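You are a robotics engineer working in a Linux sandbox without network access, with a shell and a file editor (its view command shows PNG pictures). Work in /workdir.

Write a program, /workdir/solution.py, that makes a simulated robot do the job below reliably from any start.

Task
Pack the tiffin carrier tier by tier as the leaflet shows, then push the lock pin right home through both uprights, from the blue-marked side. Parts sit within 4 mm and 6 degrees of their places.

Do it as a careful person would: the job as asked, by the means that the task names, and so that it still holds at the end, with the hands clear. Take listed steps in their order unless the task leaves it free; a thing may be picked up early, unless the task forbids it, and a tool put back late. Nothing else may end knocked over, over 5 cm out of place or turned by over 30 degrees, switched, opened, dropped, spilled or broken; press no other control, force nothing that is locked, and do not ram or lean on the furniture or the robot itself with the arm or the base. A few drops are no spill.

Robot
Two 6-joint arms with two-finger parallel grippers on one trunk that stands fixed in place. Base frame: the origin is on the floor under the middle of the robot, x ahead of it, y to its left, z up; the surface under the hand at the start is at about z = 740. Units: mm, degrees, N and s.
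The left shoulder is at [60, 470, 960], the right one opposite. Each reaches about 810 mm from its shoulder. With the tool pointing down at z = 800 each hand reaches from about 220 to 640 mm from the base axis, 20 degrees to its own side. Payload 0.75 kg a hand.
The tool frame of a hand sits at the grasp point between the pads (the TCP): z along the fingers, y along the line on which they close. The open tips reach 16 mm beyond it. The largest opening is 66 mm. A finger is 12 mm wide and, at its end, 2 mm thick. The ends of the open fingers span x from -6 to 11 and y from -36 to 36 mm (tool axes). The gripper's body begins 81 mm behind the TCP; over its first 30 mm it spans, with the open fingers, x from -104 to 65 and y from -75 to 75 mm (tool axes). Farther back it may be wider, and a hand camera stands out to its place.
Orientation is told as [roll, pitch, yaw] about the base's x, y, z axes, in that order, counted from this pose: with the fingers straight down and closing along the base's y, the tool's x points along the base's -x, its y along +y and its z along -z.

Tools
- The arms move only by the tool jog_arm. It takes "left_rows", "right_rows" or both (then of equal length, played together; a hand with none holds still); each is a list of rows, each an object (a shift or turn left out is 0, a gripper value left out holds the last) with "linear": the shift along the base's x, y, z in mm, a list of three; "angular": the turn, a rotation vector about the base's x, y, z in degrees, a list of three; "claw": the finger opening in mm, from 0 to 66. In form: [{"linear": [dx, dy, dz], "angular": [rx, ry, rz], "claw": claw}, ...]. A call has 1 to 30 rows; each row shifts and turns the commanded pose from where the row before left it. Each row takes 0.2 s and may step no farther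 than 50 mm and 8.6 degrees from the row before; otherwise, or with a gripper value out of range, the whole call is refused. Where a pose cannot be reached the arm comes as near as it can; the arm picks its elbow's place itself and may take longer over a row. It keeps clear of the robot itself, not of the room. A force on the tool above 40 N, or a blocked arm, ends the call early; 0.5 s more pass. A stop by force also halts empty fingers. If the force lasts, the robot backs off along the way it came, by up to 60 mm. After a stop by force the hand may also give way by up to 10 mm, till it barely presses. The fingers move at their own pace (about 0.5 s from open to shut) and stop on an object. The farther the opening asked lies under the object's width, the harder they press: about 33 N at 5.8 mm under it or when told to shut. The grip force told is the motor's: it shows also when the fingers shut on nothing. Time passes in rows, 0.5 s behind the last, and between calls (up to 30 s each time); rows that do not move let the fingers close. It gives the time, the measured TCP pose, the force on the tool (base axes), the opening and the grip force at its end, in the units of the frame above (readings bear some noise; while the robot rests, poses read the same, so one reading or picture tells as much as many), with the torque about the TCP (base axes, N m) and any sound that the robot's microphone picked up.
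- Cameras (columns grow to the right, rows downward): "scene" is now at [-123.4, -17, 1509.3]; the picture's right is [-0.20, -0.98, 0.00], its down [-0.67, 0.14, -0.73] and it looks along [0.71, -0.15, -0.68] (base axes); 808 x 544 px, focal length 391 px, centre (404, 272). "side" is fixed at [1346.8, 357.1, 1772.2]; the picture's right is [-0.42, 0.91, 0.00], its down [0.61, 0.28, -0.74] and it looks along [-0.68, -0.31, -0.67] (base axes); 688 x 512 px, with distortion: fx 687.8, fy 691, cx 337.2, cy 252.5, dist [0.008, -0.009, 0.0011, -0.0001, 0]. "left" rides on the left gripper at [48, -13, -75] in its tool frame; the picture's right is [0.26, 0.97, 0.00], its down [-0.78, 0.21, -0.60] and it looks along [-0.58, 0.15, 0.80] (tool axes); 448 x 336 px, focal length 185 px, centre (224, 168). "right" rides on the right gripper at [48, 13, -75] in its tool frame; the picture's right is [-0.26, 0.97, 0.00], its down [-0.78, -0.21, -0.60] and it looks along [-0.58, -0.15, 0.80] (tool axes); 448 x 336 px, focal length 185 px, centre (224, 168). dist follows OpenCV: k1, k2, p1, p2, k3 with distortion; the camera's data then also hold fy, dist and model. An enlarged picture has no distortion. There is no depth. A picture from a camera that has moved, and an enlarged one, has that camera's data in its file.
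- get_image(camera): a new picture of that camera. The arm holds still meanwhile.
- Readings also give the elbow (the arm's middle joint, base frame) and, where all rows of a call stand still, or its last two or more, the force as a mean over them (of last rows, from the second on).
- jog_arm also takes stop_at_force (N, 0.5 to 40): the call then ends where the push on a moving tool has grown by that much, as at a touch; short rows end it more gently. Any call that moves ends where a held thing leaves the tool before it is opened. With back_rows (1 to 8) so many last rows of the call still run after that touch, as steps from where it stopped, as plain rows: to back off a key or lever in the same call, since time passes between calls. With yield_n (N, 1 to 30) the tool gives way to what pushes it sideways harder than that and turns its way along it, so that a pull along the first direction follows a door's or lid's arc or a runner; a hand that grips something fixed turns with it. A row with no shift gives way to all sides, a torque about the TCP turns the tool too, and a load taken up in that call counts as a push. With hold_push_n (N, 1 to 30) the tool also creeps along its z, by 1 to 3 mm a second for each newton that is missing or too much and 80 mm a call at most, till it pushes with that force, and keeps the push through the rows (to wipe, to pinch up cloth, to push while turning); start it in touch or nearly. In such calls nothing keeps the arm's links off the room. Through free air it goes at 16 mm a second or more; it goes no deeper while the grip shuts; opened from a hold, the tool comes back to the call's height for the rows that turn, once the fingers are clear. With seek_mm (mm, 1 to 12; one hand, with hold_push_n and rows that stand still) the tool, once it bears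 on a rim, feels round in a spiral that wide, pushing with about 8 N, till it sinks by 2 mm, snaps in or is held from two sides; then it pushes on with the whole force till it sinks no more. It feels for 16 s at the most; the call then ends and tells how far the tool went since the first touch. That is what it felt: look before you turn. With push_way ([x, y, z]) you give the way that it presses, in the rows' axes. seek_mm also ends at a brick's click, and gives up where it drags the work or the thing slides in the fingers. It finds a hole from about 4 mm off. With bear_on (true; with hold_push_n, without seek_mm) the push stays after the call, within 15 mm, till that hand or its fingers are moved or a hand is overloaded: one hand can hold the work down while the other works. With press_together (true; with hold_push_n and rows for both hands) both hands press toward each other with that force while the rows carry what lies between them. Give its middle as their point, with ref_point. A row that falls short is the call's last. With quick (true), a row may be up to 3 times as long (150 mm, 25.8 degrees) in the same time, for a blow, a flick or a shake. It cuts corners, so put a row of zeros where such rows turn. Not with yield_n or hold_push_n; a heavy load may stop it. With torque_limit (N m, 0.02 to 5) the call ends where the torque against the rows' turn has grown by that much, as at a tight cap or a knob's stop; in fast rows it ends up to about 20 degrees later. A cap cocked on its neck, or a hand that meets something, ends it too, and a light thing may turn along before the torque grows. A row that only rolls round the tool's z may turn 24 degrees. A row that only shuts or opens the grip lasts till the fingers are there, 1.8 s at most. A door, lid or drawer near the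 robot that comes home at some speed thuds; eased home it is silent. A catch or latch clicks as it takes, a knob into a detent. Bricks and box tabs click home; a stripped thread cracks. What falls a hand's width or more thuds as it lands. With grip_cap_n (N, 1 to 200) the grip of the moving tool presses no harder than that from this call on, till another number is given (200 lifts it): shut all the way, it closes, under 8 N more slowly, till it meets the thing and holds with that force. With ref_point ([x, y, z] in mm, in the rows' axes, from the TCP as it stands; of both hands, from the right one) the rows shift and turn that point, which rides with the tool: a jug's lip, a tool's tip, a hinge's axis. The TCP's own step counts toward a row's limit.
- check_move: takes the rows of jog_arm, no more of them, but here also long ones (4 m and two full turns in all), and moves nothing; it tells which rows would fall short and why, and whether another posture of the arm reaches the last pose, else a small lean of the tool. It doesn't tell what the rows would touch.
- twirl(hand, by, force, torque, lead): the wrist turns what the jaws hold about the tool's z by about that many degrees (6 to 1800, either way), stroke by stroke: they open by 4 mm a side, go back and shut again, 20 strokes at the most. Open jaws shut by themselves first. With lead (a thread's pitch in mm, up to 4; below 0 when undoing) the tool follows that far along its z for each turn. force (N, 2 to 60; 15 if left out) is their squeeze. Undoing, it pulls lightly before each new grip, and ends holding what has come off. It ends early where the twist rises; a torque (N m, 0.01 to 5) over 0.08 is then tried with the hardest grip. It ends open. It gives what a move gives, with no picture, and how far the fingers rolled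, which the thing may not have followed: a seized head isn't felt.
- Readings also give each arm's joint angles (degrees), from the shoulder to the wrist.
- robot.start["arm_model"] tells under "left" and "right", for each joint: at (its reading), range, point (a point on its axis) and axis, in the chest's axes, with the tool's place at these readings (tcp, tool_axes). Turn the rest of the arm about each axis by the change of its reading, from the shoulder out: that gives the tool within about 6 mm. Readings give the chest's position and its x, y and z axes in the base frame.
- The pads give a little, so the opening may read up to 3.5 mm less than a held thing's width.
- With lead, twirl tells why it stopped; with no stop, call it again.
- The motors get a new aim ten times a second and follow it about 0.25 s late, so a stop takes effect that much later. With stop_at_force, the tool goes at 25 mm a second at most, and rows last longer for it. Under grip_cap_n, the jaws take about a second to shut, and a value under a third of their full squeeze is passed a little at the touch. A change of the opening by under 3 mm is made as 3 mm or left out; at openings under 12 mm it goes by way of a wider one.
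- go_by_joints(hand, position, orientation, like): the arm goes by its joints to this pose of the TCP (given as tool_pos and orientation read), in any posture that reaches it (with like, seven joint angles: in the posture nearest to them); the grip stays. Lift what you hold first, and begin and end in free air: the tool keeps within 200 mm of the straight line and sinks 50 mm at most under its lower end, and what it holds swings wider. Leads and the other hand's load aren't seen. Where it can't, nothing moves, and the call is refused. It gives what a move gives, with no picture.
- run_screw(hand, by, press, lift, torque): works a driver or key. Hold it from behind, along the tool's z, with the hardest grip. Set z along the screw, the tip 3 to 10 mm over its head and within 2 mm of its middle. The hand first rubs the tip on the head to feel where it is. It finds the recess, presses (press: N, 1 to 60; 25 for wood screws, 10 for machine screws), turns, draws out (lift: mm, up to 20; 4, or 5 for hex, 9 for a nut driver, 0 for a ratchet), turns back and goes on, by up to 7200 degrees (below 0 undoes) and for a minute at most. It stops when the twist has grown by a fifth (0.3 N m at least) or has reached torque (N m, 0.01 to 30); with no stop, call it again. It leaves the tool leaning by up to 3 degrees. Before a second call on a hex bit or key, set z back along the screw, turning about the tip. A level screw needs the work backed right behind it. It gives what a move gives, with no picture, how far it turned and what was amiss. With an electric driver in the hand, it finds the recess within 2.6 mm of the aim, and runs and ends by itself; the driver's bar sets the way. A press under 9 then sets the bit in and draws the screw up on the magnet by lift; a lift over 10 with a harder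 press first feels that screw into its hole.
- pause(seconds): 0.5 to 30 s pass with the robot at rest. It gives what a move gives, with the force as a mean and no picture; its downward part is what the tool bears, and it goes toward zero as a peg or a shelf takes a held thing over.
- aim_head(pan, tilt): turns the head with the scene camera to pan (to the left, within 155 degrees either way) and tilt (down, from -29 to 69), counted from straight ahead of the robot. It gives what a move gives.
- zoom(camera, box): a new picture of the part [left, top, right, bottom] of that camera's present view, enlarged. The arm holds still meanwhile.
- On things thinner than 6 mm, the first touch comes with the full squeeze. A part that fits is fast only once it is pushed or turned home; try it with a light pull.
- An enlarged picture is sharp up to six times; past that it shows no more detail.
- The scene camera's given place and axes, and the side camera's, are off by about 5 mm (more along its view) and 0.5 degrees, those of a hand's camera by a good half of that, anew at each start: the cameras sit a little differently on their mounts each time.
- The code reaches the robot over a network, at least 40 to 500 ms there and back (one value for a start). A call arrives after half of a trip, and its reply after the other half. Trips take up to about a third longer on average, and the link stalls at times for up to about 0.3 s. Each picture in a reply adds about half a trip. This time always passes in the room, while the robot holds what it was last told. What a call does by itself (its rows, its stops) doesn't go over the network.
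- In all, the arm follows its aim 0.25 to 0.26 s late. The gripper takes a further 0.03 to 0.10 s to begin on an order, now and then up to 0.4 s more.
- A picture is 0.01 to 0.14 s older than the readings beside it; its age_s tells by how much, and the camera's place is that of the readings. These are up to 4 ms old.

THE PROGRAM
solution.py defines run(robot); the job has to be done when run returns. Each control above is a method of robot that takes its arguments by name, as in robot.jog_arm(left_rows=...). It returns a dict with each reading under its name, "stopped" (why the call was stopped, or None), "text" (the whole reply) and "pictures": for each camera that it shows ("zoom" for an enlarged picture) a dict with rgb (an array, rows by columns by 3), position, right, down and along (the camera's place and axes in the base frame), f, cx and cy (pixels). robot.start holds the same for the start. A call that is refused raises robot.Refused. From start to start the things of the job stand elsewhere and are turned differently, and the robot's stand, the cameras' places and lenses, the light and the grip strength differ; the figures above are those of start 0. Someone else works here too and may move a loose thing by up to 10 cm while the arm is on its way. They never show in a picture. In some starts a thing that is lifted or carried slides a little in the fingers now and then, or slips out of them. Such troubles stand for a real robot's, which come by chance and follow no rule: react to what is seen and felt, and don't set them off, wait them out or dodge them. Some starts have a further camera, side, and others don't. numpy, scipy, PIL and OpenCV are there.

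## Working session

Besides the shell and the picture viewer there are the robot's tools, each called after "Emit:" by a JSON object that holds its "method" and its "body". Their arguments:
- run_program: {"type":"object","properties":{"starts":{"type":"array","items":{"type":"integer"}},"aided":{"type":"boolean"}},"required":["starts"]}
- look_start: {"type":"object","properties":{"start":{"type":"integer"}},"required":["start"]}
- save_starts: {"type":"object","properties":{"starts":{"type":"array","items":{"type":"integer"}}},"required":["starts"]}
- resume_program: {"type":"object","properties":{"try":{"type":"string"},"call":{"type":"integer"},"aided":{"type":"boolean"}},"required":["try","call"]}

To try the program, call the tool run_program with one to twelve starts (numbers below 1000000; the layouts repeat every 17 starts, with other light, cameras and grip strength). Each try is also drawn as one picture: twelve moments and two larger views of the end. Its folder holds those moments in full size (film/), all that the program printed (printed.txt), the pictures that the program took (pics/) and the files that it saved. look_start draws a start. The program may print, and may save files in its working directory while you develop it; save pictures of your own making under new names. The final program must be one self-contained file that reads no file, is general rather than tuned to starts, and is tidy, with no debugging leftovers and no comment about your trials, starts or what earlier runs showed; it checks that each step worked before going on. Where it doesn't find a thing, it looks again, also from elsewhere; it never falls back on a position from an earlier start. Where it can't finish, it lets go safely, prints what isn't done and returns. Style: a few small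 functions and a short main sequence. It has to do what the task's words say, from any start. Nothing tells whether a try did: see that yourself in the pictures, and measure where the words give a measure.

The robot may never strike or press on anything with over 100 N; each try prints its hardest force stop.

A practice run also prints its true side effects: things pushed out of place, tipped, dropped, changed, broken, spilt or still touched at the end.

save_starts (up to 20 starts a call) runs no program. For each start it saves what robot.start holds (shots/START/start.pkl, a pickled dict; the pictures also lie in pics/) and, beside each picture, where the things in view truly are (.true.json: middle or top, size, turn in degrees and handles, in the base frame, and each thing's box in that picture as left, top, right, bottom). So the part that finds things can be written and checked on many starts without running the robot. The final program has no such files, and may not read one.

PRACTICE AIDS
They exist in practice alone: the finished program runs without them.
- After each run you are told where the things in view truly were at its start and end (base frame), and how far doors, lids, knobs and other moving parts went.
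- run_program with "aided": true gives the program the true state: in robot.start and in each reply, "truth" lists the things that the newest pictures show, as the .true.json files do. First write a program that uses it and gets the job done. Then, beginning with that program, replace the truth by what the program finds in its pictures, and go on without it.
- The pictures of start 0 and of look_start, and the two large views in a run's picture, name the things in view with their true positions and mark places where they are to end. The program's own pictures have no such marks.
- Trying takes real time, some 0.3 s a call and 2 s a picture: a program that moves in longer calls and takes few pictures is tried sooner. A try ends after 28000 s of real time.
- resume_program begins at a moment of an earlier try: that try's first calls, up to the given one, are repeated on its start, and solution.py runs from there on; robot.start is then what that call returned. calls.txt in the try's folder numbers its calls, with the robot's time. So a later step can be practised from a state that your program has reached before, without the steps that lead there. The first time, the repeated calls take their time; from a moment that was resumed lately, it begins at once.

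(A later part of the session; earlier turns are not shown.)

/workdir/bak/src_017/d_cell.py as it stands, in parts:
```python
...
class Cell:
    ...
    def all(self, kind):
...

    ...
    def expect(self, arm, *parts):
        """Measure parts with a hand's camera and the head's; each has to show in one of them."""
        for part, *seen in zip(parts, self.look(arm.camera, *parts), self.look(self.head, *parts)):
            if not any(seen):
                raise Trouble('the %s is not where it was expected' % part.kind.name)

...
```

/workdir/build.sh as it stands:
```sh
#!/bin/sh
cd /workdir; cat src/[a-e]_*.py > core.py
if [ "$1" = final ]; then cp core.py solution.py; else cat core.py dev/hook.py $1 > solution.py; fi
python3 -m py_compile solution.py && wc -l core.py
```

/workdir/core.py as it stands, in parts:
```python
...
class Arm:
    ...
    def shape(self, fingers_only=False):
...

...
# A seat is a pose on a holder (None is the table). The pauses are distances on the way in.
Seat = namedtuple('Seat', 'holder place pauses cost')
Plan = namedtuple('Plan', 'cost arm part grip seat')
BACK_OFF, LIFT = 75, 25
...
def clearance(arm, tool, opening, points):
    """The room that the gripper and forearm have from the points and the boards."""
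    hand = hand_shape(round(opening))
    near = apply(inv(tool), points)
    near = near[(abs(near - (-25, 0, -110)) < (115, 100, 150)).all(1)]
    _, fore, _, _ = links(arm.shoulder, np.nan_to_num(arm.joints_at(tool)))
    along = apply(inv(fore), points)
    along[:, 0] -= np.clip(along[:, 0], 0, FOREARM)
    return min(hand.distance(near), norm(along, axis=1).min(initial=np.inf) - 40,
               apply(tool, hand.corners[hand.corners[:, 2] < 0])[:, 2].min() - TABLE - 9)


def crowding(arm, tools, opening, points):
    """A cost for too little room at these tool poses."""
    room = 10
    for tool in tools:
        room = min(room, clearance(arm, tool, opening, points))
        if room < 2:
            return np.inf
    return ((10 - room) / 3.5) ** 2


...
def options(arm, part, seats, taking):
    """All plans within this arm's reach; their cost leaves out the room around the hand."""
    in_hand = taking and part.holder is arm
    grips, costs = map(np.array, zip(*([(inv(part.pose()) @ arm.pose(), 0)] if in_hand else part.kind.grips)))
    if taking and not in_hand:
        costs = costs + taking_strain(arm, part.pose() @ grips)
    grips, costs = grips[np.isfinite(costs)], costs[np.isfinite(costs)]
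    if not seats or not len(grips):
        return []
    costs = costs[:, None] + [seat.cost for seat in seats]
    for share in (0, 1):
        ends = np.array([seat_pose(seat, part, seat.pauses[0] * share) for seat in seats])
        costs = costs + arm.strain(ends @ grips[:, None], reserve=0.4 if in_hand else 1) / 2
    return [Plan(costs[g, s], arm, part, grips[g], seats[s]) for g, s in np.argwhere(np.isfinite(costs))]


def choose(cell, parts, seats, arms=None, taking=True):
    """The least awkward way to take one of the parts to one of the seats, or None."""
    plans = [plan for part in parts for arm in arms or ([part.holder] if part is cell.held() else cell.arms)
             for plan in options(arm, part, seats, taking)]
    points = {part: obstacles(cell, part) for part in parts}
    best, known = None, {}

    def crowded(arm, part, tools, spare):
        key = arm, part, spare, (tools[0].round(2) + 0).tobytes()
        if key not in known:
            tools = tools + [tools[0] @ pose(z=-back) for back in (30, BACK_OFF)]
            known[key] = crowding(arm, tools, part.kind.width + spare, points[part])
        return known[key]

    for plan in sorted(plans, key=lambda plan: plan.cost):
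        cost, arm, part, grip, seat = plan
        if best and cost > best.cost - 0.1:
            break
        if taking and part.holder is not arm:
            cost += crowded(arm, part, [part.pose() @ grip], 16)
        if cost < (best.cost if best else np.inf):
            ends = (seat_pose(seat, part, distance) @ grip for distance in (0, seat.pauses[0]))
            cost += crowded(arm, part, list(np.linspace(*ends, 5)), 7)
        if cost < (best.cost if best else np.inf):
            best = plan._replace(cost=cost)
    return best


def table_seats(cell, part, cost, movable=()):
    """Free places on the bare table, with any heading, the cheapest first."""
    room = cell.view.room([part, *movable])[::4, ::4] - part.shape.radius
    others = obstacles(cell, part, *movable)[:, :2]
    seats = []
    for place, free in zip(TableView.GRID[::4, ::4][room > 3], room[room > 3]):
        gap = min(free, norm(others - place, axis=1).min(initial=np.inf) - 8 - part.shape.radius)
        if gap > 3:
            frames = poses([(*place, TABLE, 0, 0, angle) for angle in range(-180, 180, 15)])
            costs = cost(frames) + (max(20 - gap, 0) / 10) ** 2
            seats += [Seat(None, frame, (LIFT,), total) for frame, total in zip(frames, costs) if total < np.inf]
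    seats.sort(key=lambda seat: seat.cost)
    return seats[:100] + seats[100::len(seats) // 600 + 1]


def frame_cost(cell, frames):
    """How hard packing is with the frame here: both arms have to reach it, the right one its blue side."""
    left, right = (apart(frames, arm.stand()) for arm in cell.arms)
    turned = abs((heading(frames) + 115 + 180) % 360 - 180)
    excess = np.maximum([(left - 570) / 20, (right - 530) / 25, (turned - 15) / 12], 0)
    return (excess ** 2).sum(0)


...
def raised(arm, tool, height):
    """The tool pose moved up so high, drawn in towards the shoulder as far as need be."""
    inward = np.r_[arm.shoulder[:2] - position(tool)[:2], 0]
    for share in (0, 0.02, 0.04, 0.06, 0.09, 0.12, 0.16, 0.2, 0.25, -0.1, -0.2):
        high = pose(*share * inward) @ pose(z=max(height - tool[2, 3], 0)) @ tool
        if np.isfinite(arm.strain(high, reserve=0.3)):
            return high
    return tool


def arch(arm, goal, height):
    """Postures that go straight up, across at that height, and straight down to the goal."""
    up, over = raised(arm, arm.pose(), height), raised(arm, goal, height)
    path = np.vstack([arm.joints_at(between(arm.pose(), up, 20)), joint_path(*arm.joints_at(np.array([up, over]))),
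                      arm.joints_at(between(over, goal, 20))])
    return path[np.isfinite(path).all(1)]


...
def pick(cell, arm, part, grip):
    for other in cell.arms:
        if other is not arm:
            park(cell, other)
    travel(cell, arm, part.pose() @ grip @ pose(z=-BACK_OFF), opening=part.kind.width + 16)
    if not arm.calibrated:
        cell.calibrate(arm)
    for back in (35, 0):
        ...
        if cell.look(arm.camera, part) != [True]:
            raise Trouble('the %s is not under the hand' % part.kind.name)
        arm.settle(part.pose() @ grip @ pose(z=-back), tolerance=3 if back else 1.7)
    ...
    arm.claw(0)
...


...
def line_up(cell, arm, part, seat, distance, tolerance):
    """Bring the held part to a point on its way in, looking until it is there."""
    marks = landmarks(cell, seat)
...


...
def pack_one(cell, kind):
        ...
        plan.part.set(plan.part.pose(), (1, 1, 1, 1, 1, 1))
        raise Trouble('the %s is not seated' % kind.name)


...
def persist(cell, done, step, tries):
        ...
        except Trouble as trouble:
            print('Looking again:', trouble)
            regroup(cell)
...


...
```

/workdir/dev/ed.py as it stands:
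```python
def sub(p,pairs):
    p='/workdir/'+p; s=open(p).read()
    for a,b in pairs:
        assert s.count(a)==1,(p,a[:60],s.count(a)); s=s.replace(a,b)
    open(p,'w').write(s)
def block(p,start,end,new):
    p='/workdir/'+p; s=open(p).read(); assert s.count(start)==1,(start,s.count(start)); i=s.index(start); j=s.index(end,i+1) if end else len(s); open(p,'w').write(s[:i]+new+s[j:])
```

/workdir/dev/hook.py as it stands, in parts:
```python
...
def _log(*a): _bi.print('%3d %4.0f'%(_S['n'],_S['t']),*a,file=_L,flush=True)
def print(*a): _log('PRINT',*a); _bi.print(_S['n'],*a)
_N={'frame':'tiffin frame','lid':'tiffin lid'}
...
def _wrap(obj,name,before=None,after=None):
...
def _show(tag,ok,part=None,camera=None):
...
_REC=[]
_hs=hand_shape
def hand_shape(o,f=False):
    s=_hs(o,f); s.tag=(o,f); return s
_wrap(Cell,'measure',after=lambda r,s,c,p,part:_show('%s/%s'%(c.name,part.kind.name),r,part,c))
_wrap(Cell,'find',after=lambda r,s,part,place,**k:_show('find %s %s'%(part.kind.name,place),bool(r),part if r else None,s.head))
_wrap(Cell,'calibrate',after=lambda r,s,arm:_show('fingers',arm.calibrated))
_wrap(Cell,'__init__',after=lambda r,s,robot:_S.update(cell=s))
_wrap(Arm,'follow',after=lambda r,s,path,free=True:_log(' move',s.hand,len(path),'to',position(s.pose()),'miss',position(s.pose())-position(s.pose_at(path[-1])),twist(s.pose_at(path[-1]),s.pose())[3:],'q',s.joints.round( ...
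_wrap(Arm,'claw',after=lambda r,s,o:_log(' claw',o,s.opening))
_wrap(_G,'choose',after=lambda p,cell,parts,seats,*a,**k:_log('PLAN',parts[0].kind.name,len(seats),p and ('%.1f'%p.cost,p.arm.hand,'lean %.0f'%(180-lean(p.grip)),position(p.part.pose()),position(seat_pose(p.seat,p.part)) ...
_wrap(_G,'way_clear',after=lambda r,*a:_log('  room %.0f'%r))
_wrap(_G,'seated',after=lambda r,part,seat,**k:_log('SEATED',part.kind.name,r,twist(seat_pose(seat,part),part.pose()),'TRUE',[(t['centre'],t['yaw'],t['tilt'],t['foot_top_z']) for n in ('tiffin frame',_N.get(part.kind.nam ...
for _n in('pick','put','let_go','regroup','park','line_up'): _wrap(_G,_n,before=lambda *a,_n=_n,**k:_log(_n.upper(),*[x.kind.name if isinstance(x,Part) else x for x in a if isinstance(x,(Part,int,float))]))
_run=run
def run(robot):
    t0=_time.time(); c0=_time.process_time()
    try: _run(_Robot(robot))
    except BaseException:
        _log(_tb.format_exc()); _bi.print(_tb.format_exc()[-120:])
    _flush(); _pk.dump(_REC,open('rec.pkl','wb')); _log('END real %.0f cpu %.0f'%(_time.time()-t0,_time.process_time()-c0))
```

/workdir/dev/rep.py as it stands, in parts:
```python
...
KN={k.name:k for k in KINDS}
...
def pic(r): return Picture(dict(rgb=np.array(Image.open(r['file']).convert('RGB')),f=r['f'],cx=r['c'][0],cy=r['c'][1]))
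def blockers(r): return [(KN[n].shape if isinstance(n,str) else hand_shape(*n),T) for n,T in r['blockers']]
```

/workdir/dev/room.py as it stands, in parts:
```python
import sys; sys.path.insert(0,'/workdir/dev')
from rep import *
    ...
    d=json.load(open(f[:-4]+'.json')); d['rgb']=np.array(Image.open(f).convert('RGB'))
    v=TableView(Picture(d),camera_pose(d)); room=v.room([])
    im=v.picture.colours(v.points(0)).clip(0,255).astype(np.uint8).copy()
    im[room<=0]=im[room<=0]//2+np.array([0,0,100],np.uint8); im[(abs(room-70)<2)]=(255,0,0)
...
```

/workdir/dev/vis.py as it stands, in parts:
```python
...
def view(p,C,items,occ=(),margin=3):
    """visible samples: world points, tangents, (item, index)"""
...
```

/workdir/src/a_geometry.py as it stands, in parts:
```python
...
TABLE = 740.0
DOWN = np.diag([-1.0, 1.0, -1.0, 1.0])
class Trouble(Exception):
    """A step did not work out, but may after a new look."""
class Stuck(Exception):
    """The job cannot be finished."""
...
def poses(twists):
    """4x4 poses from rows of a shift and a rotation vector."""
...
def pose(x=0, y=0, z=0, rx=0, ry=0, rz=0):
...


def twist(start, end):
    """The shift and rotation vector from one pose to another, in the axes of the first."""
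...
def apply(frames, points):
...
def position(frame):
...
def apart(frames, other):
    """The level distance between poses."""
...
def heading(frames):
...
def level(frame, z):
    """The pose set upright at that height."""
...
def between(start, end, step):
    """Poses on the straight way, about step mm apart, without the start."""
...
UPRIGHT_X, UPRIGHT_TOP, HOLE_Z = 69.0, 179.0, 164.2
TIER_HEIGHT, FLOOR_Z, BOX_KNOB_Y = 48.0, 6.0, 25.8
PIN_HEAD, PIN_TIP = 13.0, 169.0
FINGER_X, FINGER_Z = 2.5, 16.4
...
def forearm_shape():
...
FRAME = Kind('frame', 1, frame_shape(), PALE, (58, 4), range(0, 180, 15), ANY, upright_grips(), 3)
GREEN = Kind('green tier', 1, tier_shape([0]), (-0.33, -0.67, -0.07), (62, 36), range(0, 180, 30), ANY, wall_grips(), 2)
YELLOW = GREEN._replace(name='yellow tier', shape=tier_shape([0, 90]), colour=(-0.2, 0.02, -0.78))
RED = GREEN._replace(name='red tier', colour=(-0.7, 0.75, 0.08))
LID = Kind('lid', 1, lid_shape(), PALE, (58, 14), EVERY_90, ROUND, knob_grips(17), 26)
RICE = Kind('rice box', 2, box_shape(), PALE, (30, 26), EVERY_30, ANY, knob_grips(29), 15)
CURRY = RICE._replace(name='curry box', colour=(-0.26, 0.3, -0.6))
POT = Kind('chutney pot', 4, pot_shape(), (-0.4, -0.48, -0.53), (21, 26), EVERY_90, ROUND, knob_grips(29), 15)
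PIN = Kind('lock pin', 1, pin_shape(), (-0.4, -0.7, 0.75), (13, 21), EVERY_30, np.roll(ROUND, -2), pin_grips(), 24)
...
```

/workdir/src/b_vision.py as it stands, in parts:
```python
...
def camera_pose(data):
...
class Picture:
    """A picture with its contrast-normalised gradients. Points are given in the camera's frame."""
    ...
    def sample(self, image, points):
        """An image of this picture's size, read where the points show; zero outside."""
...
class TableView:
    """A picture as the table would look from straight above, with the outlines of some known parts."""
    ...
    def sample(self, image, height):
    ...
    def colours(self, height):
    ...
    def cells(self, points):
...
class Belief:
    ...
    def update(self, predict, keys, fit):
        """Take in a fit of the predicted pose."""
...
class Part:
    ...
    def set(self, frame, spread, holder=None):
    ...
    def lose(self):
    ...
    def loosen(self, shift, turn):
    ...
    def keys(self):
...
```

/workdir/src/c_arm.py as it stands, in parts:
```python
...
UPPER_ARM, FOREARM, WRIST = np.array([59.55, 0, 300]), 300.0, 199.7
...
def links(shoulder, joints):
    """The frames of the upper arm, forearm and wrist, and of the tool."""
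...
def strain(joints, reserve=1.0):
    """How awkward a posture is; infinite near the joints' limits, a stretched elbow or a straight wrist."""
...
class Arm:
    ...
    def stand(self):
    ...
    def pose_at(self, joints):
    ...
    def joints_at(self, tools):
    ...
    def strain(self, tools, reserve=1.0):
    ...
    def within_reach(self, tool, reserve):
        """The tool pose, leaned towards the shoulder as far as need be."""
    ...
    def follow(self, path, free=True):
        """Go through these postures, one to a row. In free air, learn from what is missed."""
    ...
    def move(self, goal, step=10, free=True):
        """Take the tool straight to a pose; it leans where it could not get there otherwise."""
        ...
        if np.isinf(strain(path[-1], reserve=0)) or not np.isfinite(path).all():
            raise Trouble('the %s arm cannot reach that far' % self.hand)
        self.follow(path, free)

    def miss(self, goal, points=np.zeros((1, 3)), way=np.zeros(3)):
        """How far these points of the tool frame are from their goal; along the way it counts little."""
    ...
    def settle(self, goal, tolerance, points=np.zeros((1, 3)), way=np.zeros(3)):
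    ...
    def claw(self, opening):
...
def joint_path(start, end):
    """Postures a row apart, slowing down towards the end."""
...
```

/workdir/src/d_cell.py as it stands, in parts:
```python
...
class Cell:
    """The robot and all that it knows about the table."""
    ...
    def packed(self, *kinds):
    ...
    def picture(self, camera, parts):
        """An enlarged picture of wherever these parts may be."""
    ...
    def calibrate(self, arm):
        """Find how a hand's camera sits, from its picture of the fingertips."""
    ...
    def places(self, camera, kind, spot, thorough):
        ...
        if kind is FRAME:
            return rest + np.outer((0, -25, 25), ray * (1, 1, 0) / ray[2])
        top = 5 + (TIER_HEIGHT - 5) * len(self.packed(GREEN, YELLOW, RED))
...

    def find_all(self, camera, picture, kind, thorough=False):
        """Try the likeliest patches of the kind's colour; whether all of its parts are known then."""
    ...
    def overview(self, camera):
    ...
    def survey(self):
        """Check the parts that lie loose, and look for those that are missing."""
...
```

```bash
cd /workdir && sed -i 's/np.outer((0, -25, 25), ray/np.outer((0, -30, -60, 30), ray/' src/d_cell.py && cat > src/e_task.py <<'EOF'


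# ------------------------------------------------------------------- planning

# A seat is a pose on a holder (None is the table). The pauses are distances on the way in.
Seat = namedtuple('Seat', 'holder place pauses cost')
Plan = namedtuple('Plan', 'cost arm part grip seat')
BACK_OFF, LIFT, ABOVE_FRAME = 75, 25, UPRIGHT_TOP + 12
SEAT_Z = {GREEN.name: 4.0, YELLOW.name: 47.0, RED.name: 90.0, LID.name: 133.0}
LEAFLET = (GREEN, RICE, YELLOW, POT, RED, CURRY, LID, PIN)


def seat_pose(seat, part, distance=0):
    place = seat.holder.pose() @ seat.place if seat.holder else seat.place
    return place @ (pose(x=-distance) if part.kind is PIN and seat.holder else pose(z=distance))


def seats_for(cell, kind):
    """The places in the carrier that are still free for this kind of part."""
    if kind is PIN:
        place = pose(UPRIGHT_X + 1.5 + PIN_HEAD, 0, HOLE_Z, rz=180)
        return [Seat(cell.frame, place, (176, 160, 147, 100, 50, 22, 9), 0)]
    if kind.name in SEAT_Z:
        holder, z = cell.frame, SEAT_Z[kind.name]
        places = [pose(z=z, rz=angle) for angle in range(0, 360, 15 if kind is LID else 180)]
    else:
        holder = cell.packed(GREEN, YELLOW, RED)[-1]
        z = SEAT_Z[holder.kind.name] + FLOOR_Z
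        places = [pose(rz=angle) @ pose(0, BOX_KNOB_Y + 0.3, FLOOR_Z) for angle in (0, 180)]
    if kind is POT:
        places = [pose(x, y, FLOOR_Z, rz=angle) for x, y, angle in product((24, -24), (24, -24), range(0, 360, 15))]
    entry = ABOVE_FRAME - z
    pauses = (entry, entry - 20, 14) if kind.width == GREEN.width else (entry, 48, 22)
    taken = [position(inv(holder.pose()) @ part.pose()) for part in cell.packed(kind)]
    return [Seat(holder, place, pauses, 0) for place in places if all(norm(position(place) - p) > 20 for p in taken)]


def table_seats(cell, part, cost, movable=()):
    """Free places on the bare table, with any heading, the cheapest first."""
    room = cell.view.room([part, *movable], obstacles(cell, part, *movable))
    places = TableView.GRID[::4, ::4][room[::4, ::4] > part.kind.blob[0]]
    if not len(places):
        return []
    z = TABLE - min(part.shape.corners[:, 2].min(), 0)
    frames = poses([(*place, z, 0, 0, angle) for place in places for angle in range(-180, 180, 15)])
    outline = part.shape.points[::len(part.shape.points) // 80]
    gaps = room[cell.view.cells(apply(frames, outline))].min(1)
    costs = np.where(gaps > 2, cost(frames) + (np.maximum(14 - gaps, 0) / 8) ** 2, np.inf)
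    order = np.argsort(costs)[:np.isfinite(costs).sum()]
    return [Seat(None, frames[i], (40, 20), costs[i]) for i in np.r_[order[:100], order[100::len(order) // 600 + 1]]]


def obstacles(cell, *ignored):
    """Points on all things but these parts."""
    return np.vstack([cell.fences] + [apply(part.pose(), part.shape.points)
                                      for part in cell.known() if part not in ignored])


def clearance(arm, tool, opening, points):
    """The room that the gripper and forearm have from the points and the boards."""
    hand = hand_shape(round(opening))
    near = apply(inv(tool), points)
    near = near[(abs(near - (-25, 0, -110)) < (115, 100, 150)).all(1)]
    _, fore, _, _ = links(arm.shoulder, np.nan_to_num(arm.joints_at(tool)))
    along = apply(inv(fore), points)
    along[:, 0] -= np.clip(along[:, 0], 0, FOREARM)
    return min(hand.distance(near), norm(along, axis=1).min(initial=np.inf) - 40,
               apply(tool, hand.corners[hand.corners[:, 2] < 0])[:, 2].min() - TABLE - 9)


def crowding(arm, tools, opening, points):
    """A cost for too little room at these tool poses."""
    room = 10
    for tool in tools:
        room = min(room, clearance(arm, tool, opening, points))
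        if room < 1:
            return np.inf
    return ((10 - room) / 3.5) ** 2


def taking_strain(arm, tools):
    lifted, backed = pose(z=LIFT) @ tools, tools @ pose(z=-BACK_OFF)
    return np.maximum(arm.strain(tools), arm.strain(lifted)) + 0.2 * arm.strain(backed)


def taking_crowding(plan, points):
    tools = [plan.part.pose() @ plan.grip @ pose(z=-back) for back in (0, 30, BACK_OFF)]
    return crowding(plan.arm, tools + [pose(z=70) @ tools[-1]], plan.part.kind.width + 16, points)


def putting_crowding(plan, points):
    entry, near, home = (seat_pose(plan.seat, plan.part, distance) @ plan.grip
                         for distance in plan.seat.pauses[:2] + (0,))
    tools = [home, *between(home, near, 28), *between(near, plan.arm.within_reach(entry, 0.7), 40)]
    return crowding(plan.arm, tools, plan.part.kind.width + 10, points)


def options(arm, part, seats, taking):
    """All plans within this arm's reach; their cost leaves out the room around the hand."""
    in_hand = taking and part.holder is arm
    grips, costs = map(np.array, zip(*([(inv(part.pose()) @ arm.pose(), 0)] if in_hand else part.kind.grips)))
    if taking and not in_hand:
        costs = costs + taking_strain(arm, part.pose() @ grips)
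    grips, costs = grips[np.isfinite(costs)], costs[np.isfinite(costs)]
    if not seats or not len(grips):
        return []
    costs = costs[:, None] + [seat.cost for seat in seats]
    for share in (0, 1):
        ends = np.array([seat_pose(seat, part, seat.pauses[1] * share) for seat in seats])
        costs = costs + arm.strain(ends @ grips[:, None], reserve=0.4 if in_hand else 1) / 2
    return [Plan(costs[g, s], arm, part, grips[g], seats[s]) for g, s in np.argwhere(np.isfinite(costs))]


def choose(cell, parts, seats, arms=None, taking=True):
    """The least awkward way to take one of the parts to one of the seats, or None."""
    plans = [plan for part in parts for arm in arms or ([part.holder] if part.holder else cell.arms)
             for plan in options(arm, part, seats, taking)]
    points = {part: obstacles(cell, part) for part in parts}
    best, limit, known = None, np.inf, {}
    for plan in sorted(plans, key=lambda plan: plan.cost):
        cost = plan.cost
        if cost > limit:
            break
        ends = [(taking_crowding, plan.part.pose())] * (taking and not plan.part.holder)
        for crowded, place in ends + [(putting_crowding, seat_pose(plan.seat, plan.part))]:
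            key = crowded, plan.arm, plan.part, ((place @ plan.grip).round(2) + 0).tobytes()
            if cost < limit:
                known[key] = known[key] if key in known else crowded(plan, points[plan.part])
                cost += known[key]
        if cost < limit:
            best, limit = plan._replace(cost=cost), cost - 0.1
    return best


def aside(cell, parts, cost):
    """The best way to stand one of the parts on a free spot of the table, or None."""
    plans = [choose(cell, [part], table_seats(cell, part, cost)) for part in parts]
    return min(filter(None, plans), key=lambda plan: plan.cost, default=None)


def out_of_way(cell, parts, frame):
    """The best way to stand one of the parts well off this place of the frame, yet near it."""
    return aside(cell, parts, lambda frames: np.where(apart(frames, frame) < 170, np.inf,
                                                      ((apart(frames, frame) - 260) / 80) ** 2))


def frame_cost(cell, frames):
    """How hard packing is with the frame here: both arms have to reach it, the right one its blue side."""
    left, right = (apart(frames, arm.stand()) for arm in cell.arms)
    turned = abs((heading(frames) + 105 + 180) % 360 - 180)
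    pin_entry_x = (frames @ pose(x=260))[..., 0, 3]
    excess = [(left - 580) / 25, (right - 525) / 25, (turned - 15) / 12, (205 - pin_entry_x) / 12]
    return (np.maximum(excess, 0) ** 2).sum(0)


def frame_plan(cell):
    """A move towards having the empty frame where it is easy to pack, or None if it can stay."""
    def in_way(frames):
        return np.array([apart(frames, part.pose()) < 85 + part.shape.radius for part in small])

    frame, held, small = cell.frame, cell.held(), cell.known(RICE, CURRY, POT)
    worth = np.inf if frame is held else frame_cost(cell, frame.pose()) - 2 - 2 * frame.moves
    if worth < 0:
        return None
    if frame is not held:
        seats = table_seats(cell, frame, lambda frames: frame_cost(cell, frames) + 1.5 * in_way(frames).sum(0), small)
        if not seats or seats[0].cost > worth:
            return None
        blocking = [held] if held else [part for part, blocks in zip(small, in_way(seats[0].place)) if blocks]
        plan = out_of_way(cell, blocking, seats[0].place)
        if plan or held:
            return plan
    seats = table_seats(cell, frame, lambda frames: frame_cost(cell, frames))
    return choose(cell, [frame], [seat for seat in seats if seat.cost < worth])


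def packing_plan(cell, kind):
    """The way to pack one more of this kind: straight, or by way of the table for another hand or grip."""
    def second_move(frames):
        costs = [plan.cost + taking_strain(plan.arm, frames @ plan.grip) for plan in seconds]
        return np.where(apart(frames, cell.frame.pose()) < 150, np.inf, np.min(costs, axis=0))

    loose = [part for part in cell.known(kind) if not part.holder]
    parts = [cell.held()] if cell.held() else [part for part in loose if in_frame(cell, part.pose())] or loose
    seats = seats_for(cell, kind)
    straight = choose(cell, parts, seats)
    if straight and straight.cost < 5:
        return straight
    seconds = list(filter(None, (choose(cell, parts[:1], seats, [arm], taking=False) for arm in cell.arms)))
    detour = aside(cell, parts, second_move) if seconds else None
    if detour and (not straight or detour.cost + 2 + 3 * detour.part.moves < straight.cost):
        return detour
    return straight


def next_plan(cell, kind):
    held = cell.held()
    plan = None if cell.packed(GREEN) else frame_plan(cell)
    if not plan and held and held.kind is not kind:
        return out_of_way(cell, [held], cell.frame.pose())
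    return plan or packing_plan(cell, kind)


# --------------------------------------------------------------------- moving

def in_frame(cell, place, reach=70):
    return cell.frame.known and not cell.frame.holder and apart(place, cell.frame.pose()) < reach


def withdraw(cell, arm, lift=0):
    """Draw the hand and its load straight out of the frame; anywhere else, just lift them so far."""
    part = cell.held(arm)
    way = np.array([0.0, 0, lift])
    if in_frame(cell, arm.pose(), 110):
        lowest = part.pose()[2, 3] if part else arm.pose()[2, 3] - FINGER_Z
        way[2] = max(lift, TABLE + ABOVE_FRAME - lowest)
    if part and part.kind is PIN and cell.frame.known:
        x, y, z = position(inv(cell.frame.pose()) @ part.pose() @ pose(PIN_TIP))
        if abs(x) < UPRIGHT_X + 25 and np.hypot(y, z - HOLE_Z) < 10:
            way = -part.pose()[:3, 0] * max(UPRIGHT_X + 20 - x, 0)
    if norm(way) > 8:
        arm.move(pose(*way) @ arm.pose(), step=6, free=False)


def raised(arm, tool, height):
    """The tool pose moved up so high, drawn in towards the shoulder as far as need be."""
    inward = np.r_[arm.shoulder[:2] - position(tool)[:2], 0]
    for share in (0, 0.02, 0.04, 0.06, 0.09, 0.12, 0.16, 0.2, 0.25, -0.1, -0.2):
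        high = pose(*share * inward) @ pose(z=max(TABLE + height - tool[2, 3], 0)) @ tool
        if np.isfinite(arm.strain(high, reserve=0.3)):
            return high
    return tool


def arch(arm, goal, height):
    """Postures that go straight up, across at that height, and straight down to the goal."""
    up, over = raised(arm, arm.pose(), height), raised(arm, goal, height)
    path = np.vstack([arm.joints_at(between(arm.pose(), up, 20)), joint_path(*arm.joints_at(np.array([up, over]))),
                      arm.joints_at(between(over, goal, 20))])
    return path[np.isfinite(path).all(1)]


def tightness(cell, arm, path, opening):
    """A cost for the room that the hand and its load lack along a path."""
    part = cell.held(arm)
    points, cost = obstacles(cell, part), 0
    for joints in path:
        tool = arm.pose_at(joints)
        room = clearance(arm, tool, opening, points)
        if part:
            near = apply(inv(tool @ inv(arm.pose()) @ part.pose()), points)
            room = min(room, part.shape.distance(near[norm(near, axis=1) < part.shape.size + 25]))
        cost += max(22 - room, 0) + 5 * max(3 - room, 0)
    return cost


def travel(cell, arm, goal, opening=None):
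    """Go to a tool pose in the lowest arch that clears all things, with the other arm parked."""
    if np.isinf(arm.strain(goal, reserve=0)):
        raise Trouble('the %s arm cannot reach that far' % arm.hand)
    withdraw(cell, arm)
    best, least = None, np.inf
    for height in (140, 190, 240, 280, 320) if cell.frame.known else (320,):
        if 0.15 * height < least:
            path = arch(arm, goal, height)
            cost = 0.15 * height + tightness(cell, arm, path, max(opening or 0, arm.opening))
            if cost < least:
                best, least = path, cost
    arm.follow(best)
    if opening:
        arm.claw(opening)


def park(cell, arm):
    """Take an arm out of the head camera's way; with a load, to above where that came from."""
    goal = pose(210, 600 * arm.side, TABLE + 350, rz=40 * arm.side) @ pose(ry=-10) @ DOWN
    if cell.held(arm):
        goal = raised(arm, arm.origin, 240 if in_frame(cell, arm.origin, 200) else 150)
    if arm.miss(goal) > 40:
        travel(cell, arm, goal)


# -------------------------------------------------------- taking and putting

def gripped(part):
    """Whether the fingers have closed on something as wide as the part."""
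    return max(1, part.kind.width - 5) < part.holder.opening < part.kind.width + 6


def check_hold(cell, part):
    """Measure how a part lies in the hand, where it may have slid."""
    for shift, cameras in ((0.5, [part.holder.camera]), (4, [part.holder.camera, cell.head])):
        part.loosen(shift, 2.5 * shift)
        if gripped(part) and any([cell.look(camera, part)[0] for camera in cameras]):
            return
    raise Trouble('the %s is not seen in the hand' % part.kind.name)


def pick(cell, arm, part, grip):
    park(cell, cell.arms[arm is cell.arms[0]])
    travel(cell, arm, part.pose() @ grip @ pose(z=-BACK_OFF), opening=part.kind.width + 16)
    if not arm.calibrated:
        cell.calibrate(arm)
    for back in (35, 0):
        part.loosen(0.3, 0.3)
        if cell.look(arm.camera, part) != [True]:
            part.lose()
            raise Trouble('the %s is not under the hand' % part.kind.name)
        arm.settle(part.pose() @ grip @ pose(z=-back), tolerance=3 if back else 1.7)
    arm.origin = arm.pose()
    part.set(part.pose(), 2, holder=arm)
    arm.claw(0)
    withdraw(cell, arm, LIFT)
    check_hold(cell, part)


def tool_for(arm, part, seat, distance):
    return seat_pose(seat, part, distance) @ inv(part.pose()) @ arm.pose()


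def watch(cell, arm, part, seat, shift):
    """Measure the part against the frame and its top tier, which may all have shifted that much."""
    marks = [cell.frame] + cell.packed(GREEN, YELLOW, RED)[-1:] if seat.holder else []
    for thing in marks[:1] + [part]:
        thing.loosen(shift, 1.5 * shift)
    things = marks + [part]
    for thing, *seen in zip(things, cell.look(arm.camera, *things), cell.look(cell.head, *things)):
        if marks and not any(seen) and (thing is part or False in seen):
            raise Trouble('the %s is not where it was expected' % thing.kind.name)


def line_up(cell, arm, part, seat, distance, tolerance):
    """Bring the held part to a point on its way in, looking until it is there."""
    for look in range(5):
        goal, points = tool_for(arm, part, seat, distance), apply(inv(arm.pose()) @ part.pose(), part.shape.corners[::7])
        way = position(seat_pose(seat, part, 1)) - position(seat_pose(seat, part))
        if look and arm.miss(goal, points, way) < tolerance * (1.3 if look < 4 else 3):
            return
        if look == 4 or np.isinf(arm.strain(goal, reserve=0.1)):
            raise Trouble('the %s cannot be lined up' % part.kind.name)
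        arm.settle(goal, tolerance, points, way)
        watch(cell, arm, part, seat, 0.3)


def seated(part, seat, sideways=3.0, along=3.5):
    off = twist(seat_pose(seat, part), part.pose()) * part.kind.freedom
    if part.kind is PIN:
        return abs(off[0]) < 0.7 * along and norm(off[1:3]) < 4 and norm(off[3:]) < 2.5
    return norm(off[:2]) < sideways and abs(off[2]) < along and norm(off[3:5]) < along and abs(off[5]) < 4.5


def press_home(cell, arm, part, seat):
    """Go the last stretch. Draw back for another go if the part sticks; ease it over if it ends off its middle."""
    for goes_left in (2, 1, 0):
        line_up(cell, arm, part, seat, seat.pauses[-1], 1.2)
        arm.move(tool_for(arm, part, seat, -4 if part.kind is PIN else -2.5), step=2.5, free=False)
        watch(cell, arm, part, seat, 1)
        if seated(part, seat, sideways=6, along=4 if goes_left else 9):
            break
        if not goes_left:
            raise Trouble('the %s does not go home' % part.kind.name)
        arm.move(tool_for(arm, part, seat, seat.pauses[-1]), step=4, free=False)
    if not seated(part, seat, sideways=1.3, along=9):
        line_up(cell, arm, part, seat, 1.5, 1.0)


def let_go(cell, arm, part):
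    """Open as wide as there is room, and lift the hand off the part."""
    points = obstacles(cell, part)
    openings = [part.kind.width + spare for spare in (18, 14, 10, 7)]
    arm.claw(next((wide for wide in openings if clearance(arm, arm.pose(), wide, points) > 2.5), openings[-1]))
    part.set(level(part.pose(), TABLE) if part.kind is FRAME else part.pose(), 2.5)
    part.moves += 1
    arm.move(pose(z=45) @ arm.pose(), step=5, free=False)


def set_down(cell, arm, part, seat):
    """Stand the held part on the table."""
    cell.stale = True
    travel(cell, arm, arm.within_reach(tool_for(arm, part, seat, seat.pauses[0]), 0.7))
    for distance in (seat.pauses[1], seat.pauses[1] / 2, -2.5):
        watch(cell, arm, part, seat, 1.5)
        arm.move(tool_for(arm, part, seat, distance), step=4, free=distance > 0)
    let_go(cell, arm, part)
    watch(cell, arm, part, seat, 1)


def put_in(cell, arm, part, seat):
    """Pack the held part. It counts as packed once it is seen in its seat with the hand off it."""
    def entry(higher):
        return arm.within_reach(pose(z=higher) @ tool_for(arm, part, seat, seat.pauses[0]), 0.7)

    travel(cell, arm, entry(30 if part.kind is PIN else 0))
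    check_hold(cell, part)
    watch(cell, arm, part, seat, 0.5)
    arm.settle(entry(0), 3)
    for distance in seat.pauses[1:-1]:
        line_up(cell, arm, part, seat, distance, 1.0 if part.kind is PIN and distance in (160, 22) else 2)
    press_home(cell, arm, part, seat)
    let_go(cell, arm, part)
    watch(cell, arm, part, seat, 1.2)
    if not seated(part, seat):
        raise Trouble('the %s is not seated' % part.kind.name)
    part.set(part.pose() if part.kind is PIN else level(part.pose(), seat_pose(seat, part)[2, 3]), 0.8, seat.holder)


def unload(cell, part):
    """Free the hand without a drop: on a free spot of the table, else where the part came from."""
    arm = part.holder
    plan = cell.view and out_of_way(cell, [part], cell.frame.pose())
    if plan:
        return set_down(cell, arm, part, plan.seat)
    cell.stale = True
    travel(cell, arm, pose(z=LIFT) @ arm.origin)
    arm.move(arm.origin, step=4, free=False)
    let_go(cell, arm, part)


# ------------------------------------------------------------------- the task

def regroup(cell):
    """Make sure of what is in the hand, take the arms aside and look over the table."""
    part = cell.held()
    if part and not gripped(part):
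        part.lose()
    elif part:
        try:
            check_hold(cell, part)
        except Trouble:
            unload(cell, part)
    for arm in cell.arms:
        park(cell, arm)
    cell.survey()


def search_for(cell, kind):
    """Look closely for missing parts: with the head, then with the free hands from above the table."""
    if cell.find_all(cell.head, cell.overview(cell.head), kind, thorough=True):
        return
    for arm in [arm for arm in cell.arms[::-1] if not cell.held(arm)]:
        for x, y in ((300, 430), (450, 430), (430, 130), (300, 130)):
            lookout = pose(x, y * arm.side, TABLE + 290, rz=-20 * arm.side) @ DOWN
            travel(cell, arm, arm.within_reach(lookout, 0.7))
            if cell.find_all(arm.camera, cell.overview(arm.camera), kind, thorough=True):
                return park(cell, arm)
        park(cell, arm)
    raise Stuck('a %s is nowhere to be seen' % kind.name)


def step(cell, kind):
    """Take or put one part, on the way to having one more of this kind packed."""
    if cell.stale:
        regroup(cell)
    for needed in filter(cell.missing, (FRAME, kind)):
        search_for(cell, needed)
    plan = next_plan(cell, kind)
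    if not plan and cell.held():
        unload(cell, cell.held())
    if not plan:
        raise Trouble('there is no way to pack the %s' % kind.name)
    if not plan.part.holder:
        pick(cell, plan.arm, plan.part, plan.grip)
    else:
        (put_in if plan.seat.holder else set_down)(cell, plan.arm, plan.part, plan.seat)


def pack(cell, kind):
    """Pack all parts of a kind, looking anew after any trouble."""
    patience = 6 + 2 * kind.count
    for _ in range(50):
        try:
            step(cell, kind)
        except (Trouble, cell.robot.Refused) as trouble:
            print('Looking again:', trouble)
            cell.stale, patience = True, patience - 1
        if len(cell.packed(kind)) == kind.count:
            return
        if not patience:
            break
    raise Stuck('packing the %s did not work out' % kind.name)


def stand_clear(cell):
    """Set down what is still in a hand and take both arms aside."""
    for _ in range(3):
        try:
            if cell.held():
                unload(cell, cell.held())
            for arm in cell.arms:
                park(cell, arm)
            return
        except (Trouble, cell.robot.Refused) as trouble:
            print('While standing clear:', trouble)


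def report(cell):
    undone = [kind.name for kind in LEAFLET if len(cell.packed(kind)) < kind.count]
    if undone:
        print('Not packed:', ', '.join(undone))
    elif False in cell.look(cell.head, cell.frame, *cell.packed(LID, PIN)):
        print('The carrier was packed and locked, but does not look so at the end.')
    else:
        print('The carrier is packed and locked.')


def run(robot):
    cell = Cell(robot)
    try:
        for kind in LEAFLET:
            pack(cell, kind)
    except Stuck as reason:
        print('Giving up:', reason)
    stand_clear(cell)
    report(cell)
EOF
cat > /tmp/e2.py <<'EOF'
import sys; sys.path.insert(0,'/workdir/dev')
from ed import *
block('dev/hook.py',"_REC=[]\n","_run=run",'''_REC=[]
_hs=hand_shape
def hand_shape(o,f=False):
    s=_hs(o,f); s.tag=(o,f); return s
forearm_shape().tag='forearm'
def lean(frame): return np.degrees(np.arccos(np.clip(frame[2, 2], -1, 1)))
def _dump(cell,name):
    st=dict(stock=[(p.known,p.known and p.pose(),p.holder and (p.holder.hand if isinstance(p.holder,Arm) else cell.stock.index(p.holder)),p.moves) for p in cell.stock],fences=cell.fences,
        arms=[(a.joints,a.opening,[cell.belief[k].copy() for k in a.keys()]) for a in cell.arms],view=cell.view and (cell.view.picture.rgb.astype(np.uint8),cell.view.picture.focal,cell.view.picture.centre,cell.view.camera,{cell.stock.index(p):np.packbits(o) for p,o in cell.view.outlines.items()}))
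    _pk.dump(st,open(name,'wb'))
_wrap(Cell,'measure',after=lambda r,s,c,p,part:_show('%s/%s'%(c.name,part.kind.name),r,part,c))
_wrap(Cell,'find',after=lambda r,s,c,part,places,tilts:_show('find %s %s %s x%d'%(c.name,part.kind.name,places[0],len(places)),bool(r),part if r else None,c))
_wrap(Cell,'calibrate',after=lambda r,s,arm:_show('fingers',arm.calibrated))
_wrap(Cell,'__init__',after=lambda r,s,robot:_S.update(cell=s))
_wrap(Cell,'survey',after=lambda r,s:(_log('SURVEY missing',[p.kind.name for p in s.stock if not p.known],'fences',len(s.fences)),_dump(s,'cell%04d.pkl'%_S['n'])))
_wrap(Arm,'follow',after=lambda r,s,path,free=True:_log(' move',s.hand,len(path),'to',position(s.pose()),'miss',position(s.pose())-position(s.pose_at(path[-1])),twist(s.pose_at(path[-1]),s.pose())[3:],'q',s.joints.round(),'F',_S['F']))
_wrap(Arm,'claw',after=lambda r,s,o:_log(' claw',o,s.opening))
def _pl(p): return p and ('%.1f'%p.cost,p.part.kind.name,p.arm.hand,'lean %.0f'%(180-lean(p.grip)),position(p.part.pose()),position(seat_pose(p.seat,p.part)),'%.0f'%heading(seat_pose(p.seat,p.part)),'in' if p.seat.holder else 'table %.1f'%p.seat.cost)
_wrap(_G,'choose',after=lambda p,cell,parts,seats,*a,**k:_log('  choose',parts[0].kind.name,len(seats),_pl(p),k or ''))
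_wrap(_G,'next_plan',before=lambda *a:_S.update(c0=_time.process_time()),after=lambda p,cell,kind:(_log('PLAN',_pl(p),'cpu %.0f'%(_time.process_time()-_S['c0'])),(not p or p.cost>5) and _dump(cell,'cell%04d.pkl'%_S['n'])))
_wrap(_G,'tightness',after=lambda r,*a:_log('  tight %.0f'%r))
_wrap(_G,'seated',after=lambda r,part,seat,**k:_log('SEATED' if not k else 'seated',part.kind.name,r,twist(seat_pose(seat,part),part.pose()),'TRUE',[(t['centre'],t['yaw'],t['tilt'],t['foot_top_z']) for n in ('tiffin frame',_N.get(part.kind.name,part.kind.name)) for t in _S['truth'].get(n,[]) if norm(t['centre'][:2]-position(part.pose())[:2])<90]))
for _n in('pick','put_in','set_down','let_go','regroup','park','line_up','unload','search_for'): _wrap(_G,_n,before=lambda *a,_n=_n,**k:_log(_n.upper(),*[x.kind.name if isinstance(x,Part) else x for x in a if isinstance(x,(Part,int,float))]))
''')
sub('dev/rep.py',[("KN[n].shape if isinstance(n,str)","forearm_shape() if n=='forearm' else KN[n].shape if isinstance(n,str)")])
sub('dev/room.py',[("v=TableView(Picture(d),camera_pose(d)); room=v.room([])","v=TableView(Picture(d),camera_pose(d),[]); room=v.room([],np.zeros((0,3)))"),("v.picture.colours(v.points(0))","v.sample(v.picture.rgb,0)")])
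EOF
python3 /tmp/e2.py && ./build.sh && python3 dev/room.py 016_start0 016_start1 017_start2 017_start3 017_start4 017_start5 017_start6 017_start7 017_start8 017_start9 015_start9 014_start0
```

```text
1519 core.py
```

View /tmp/a.png

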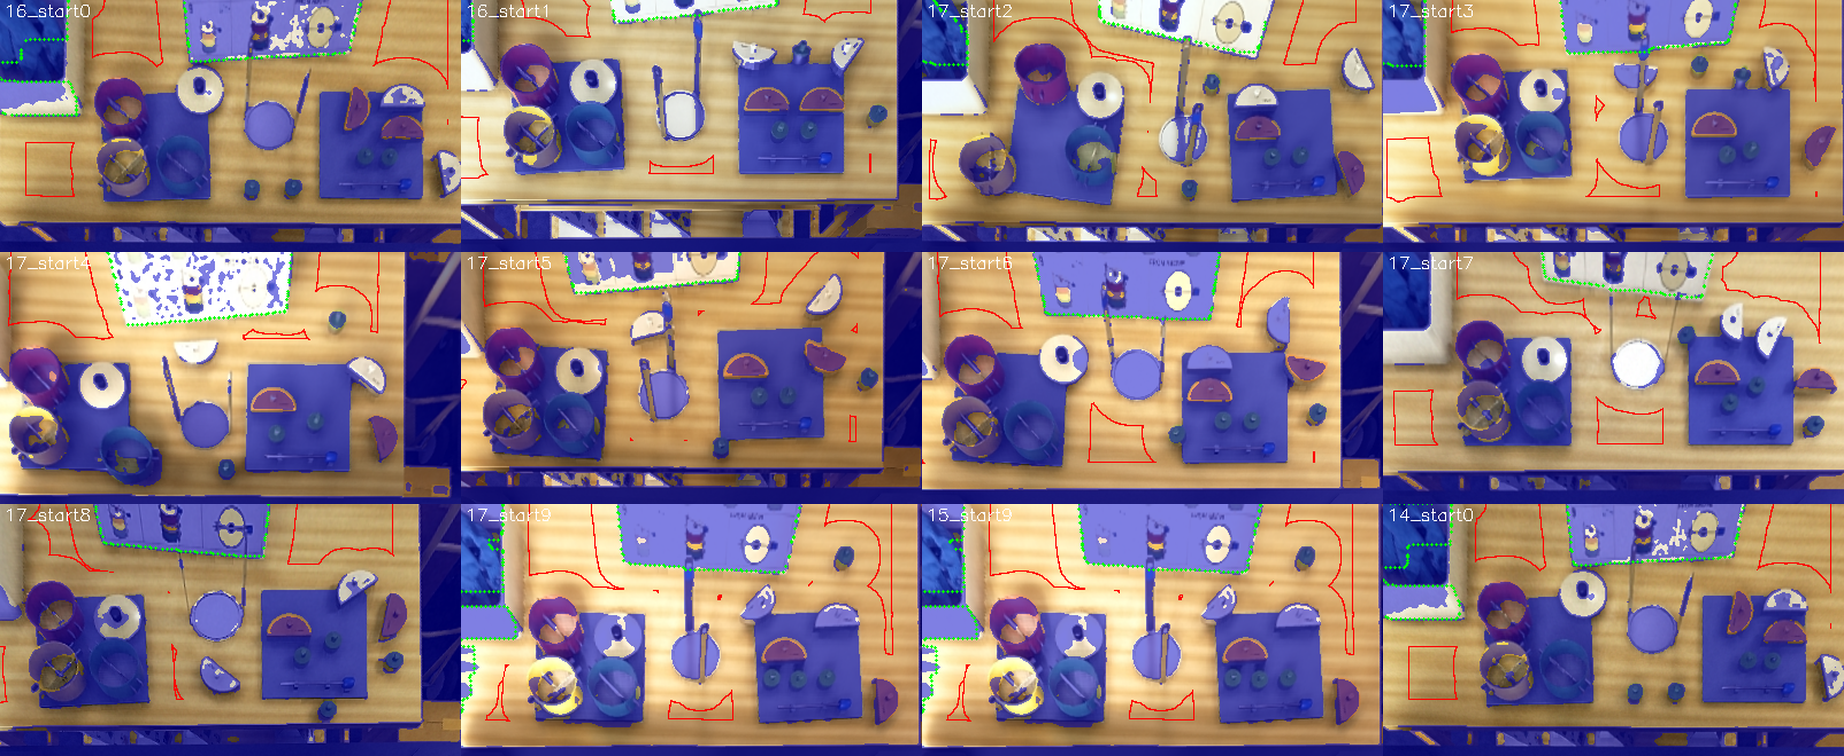

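Emit:
{"method": "run_program", "body": {"starts": [2,7], "aided": true}}

```text
start 2: the program ran to its end; ended at 863 s after 621 calls; force stops 0; side effects: none; picture: runs/018_start2/film.png
truly, at the start (base frame, mm): tiffin frame middle [487.0, -76.0, 829.0], turned -170.0 degrees; green tier middle [419.0, 157.0, 773.0], turned 161.0 degrees; rice box middle [580.0, -254.0, 766.0], turned -87.0 degrees; rice box middle [651.0, -510.0, 757.0], turned 26.0 degrees; yellow tier middle [397.0, 417.0, 770.0], turned 0.0 degrees; chutney pot middle [349.0, -90.0, 757.0], turned -45.0 degrees; chutney pot middle [425.0, -297.0, 766.0], turned -87.0 degrees; chutney pot middle [429.0, -368.0, 766.0], turned -87.0 degrees; chutney pot middle [623.0, -147.0, 757.0], turned 97.0 degrees; red tier middle [624.0, 279.0, 772.0], turned 173.0 degrees; curry box middle [500.0, -259.0, 766.0], turned -87.0 degrees; curry box middle [395.0, -506.0, 761.0], turned -155.0 degrees; tiffin lid middle [590.0, 140.0, 762.0], turned -90.0 degrees; lock pin middle [363.0, -338.0, 761.0], turned 95.0 degrees; tier board middle [471.0, 234.0, 744.0], turned -97.0 degrees; pot board middle [475.0, -330.0, 750.0], turned -87.0 degrees
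truly, at the end (base frame, mm): tiffin frame middle [351.0, -25.0, 829.0], turned -120.0 degrees; green tier middle [351.0, -26.0, 768.0], turned -119.0 degrees; rice box middle [377.0, -40.0, 767.0], turned -119.0 degrees; rice box middle [324.0, -13.0, 767.0], turned 61.0 degrees; yellow tier middle [351.0, -26.0, 811.0], turned -120.0 degrees; chutney pot middle [317.0, -34.0, 810.0], turned -118.0 degrees; chutney pot middle [384.0, -17.0, 810.0], turned -72.0 degrees; chutney pot middle [344.0, 7.0, 810.0], turned -14.0 degrees; chutney pot middle [362.0, -59.0, 810.0], turned -8.0 degrees; red tier middle [352.0, -26.0, 854.0], turned 60.0 degrees; curry box middle [377.0, -40.0, 853.0], turned -120.0 degrees; curry box middle [326.0, -12.0, 853.0], turned 60.0 degrees; tiffin lid middle [352.0, -26.0, 886.0], turned -120.0 degrees; lock pin middle [348.0, -30.0, 903.0], turned -141.0 degrees
621 The carrier is packed and locked.

start 7: the program ran to its end; ended at 1146 s after 757 calls; force stops 0; side effects: none; picture: runs/018_start7/film.png
truly, at the start (base frame, mm): tiffin frame middle [547.0, -54.0, 829.0], turned 81.0 degrees; green tier middle [402.0, 187.0, 773.0], turned 45.0 degrees; rice box middle [633.0, -288.0, 764.0], turned -4.0 degrees; rice box middle [597.0, -379.0, 766.0], turned -25.0 degrees; yellow tier middle [402.0, 333.0, 773.0], turned -45.0 degrees; chutney pot middle [602.0, -176.0, 764.0], turned -120.0 degrees; chutney pot middle [427.0, -284.0, 766.0], turned -90.0 degrees; chutney pot middle [471.0, -351.0, 766.0], turned -155.0 degrees; chutney pot middle [378.0, -503.0, 757.0], turned 81.0 degrees; red tier middle [548.0, 333.0, 773.0], turned 45.0 degrees; curry box middle [504.0, -251.0, 766.0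], turned -90.0 degrees; curry box middle [493.0, -501.0, 762.0], turned -87.0 degrees; tiffin lid middle [548.0, 187.0, 762.0], turned -90.0 degrees; lock pin middle [363.0, -322.0, 761.0], turned 87.0 degrees; pot board middle [475.0, -320.0, 750.0], turned -90.0 degrees; tier board middle [475.0, 260.0, 744.0], turned -90.0 degrees
truly, at the end (base frame, mm): tiffin frame middle [356.0, -70.0, 829.0], turned -120.0 degrees; green tier middle [357.0, -69.0, 768.0], turned -120.0 degrees; rice box middle [332.0, -55.0, 767.0], turned 59.0 degrees; rice box middle [382.0, -84.0, 767.0], turned -120.0 degrees; yellow tier middle [357.0, -68.0, 811.0], turned -120.0 degrees; chutney pot middle [365.0, -101.0, 810.0], turned 137.0 degrees; chutney pot middle [349.0, -36.0, 810.0], turned -31.0 degrees; chutney pot middle [391.0, -60.0, 810.0], turned -155.0 degrees; chutney pot middle [325.0, -77.0, 810.0], turned 111.0 degrees; red tier middle [358.0, -68.0, 854.0], turned -120.0 degrees; curry box middle [334.0, -52.0, 853.0], turned 60.0 degrees; curry box middle [382.0, -84.0, 853.0], turned -120.0 degrees; tiffin lid middle [357.0, -69.0, 886.0], turned -120.0 degrees; lock pin middle [353.0, -74.0, 903.0], turned -165.0 degrees
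757 The carrier is packed and locked.
```

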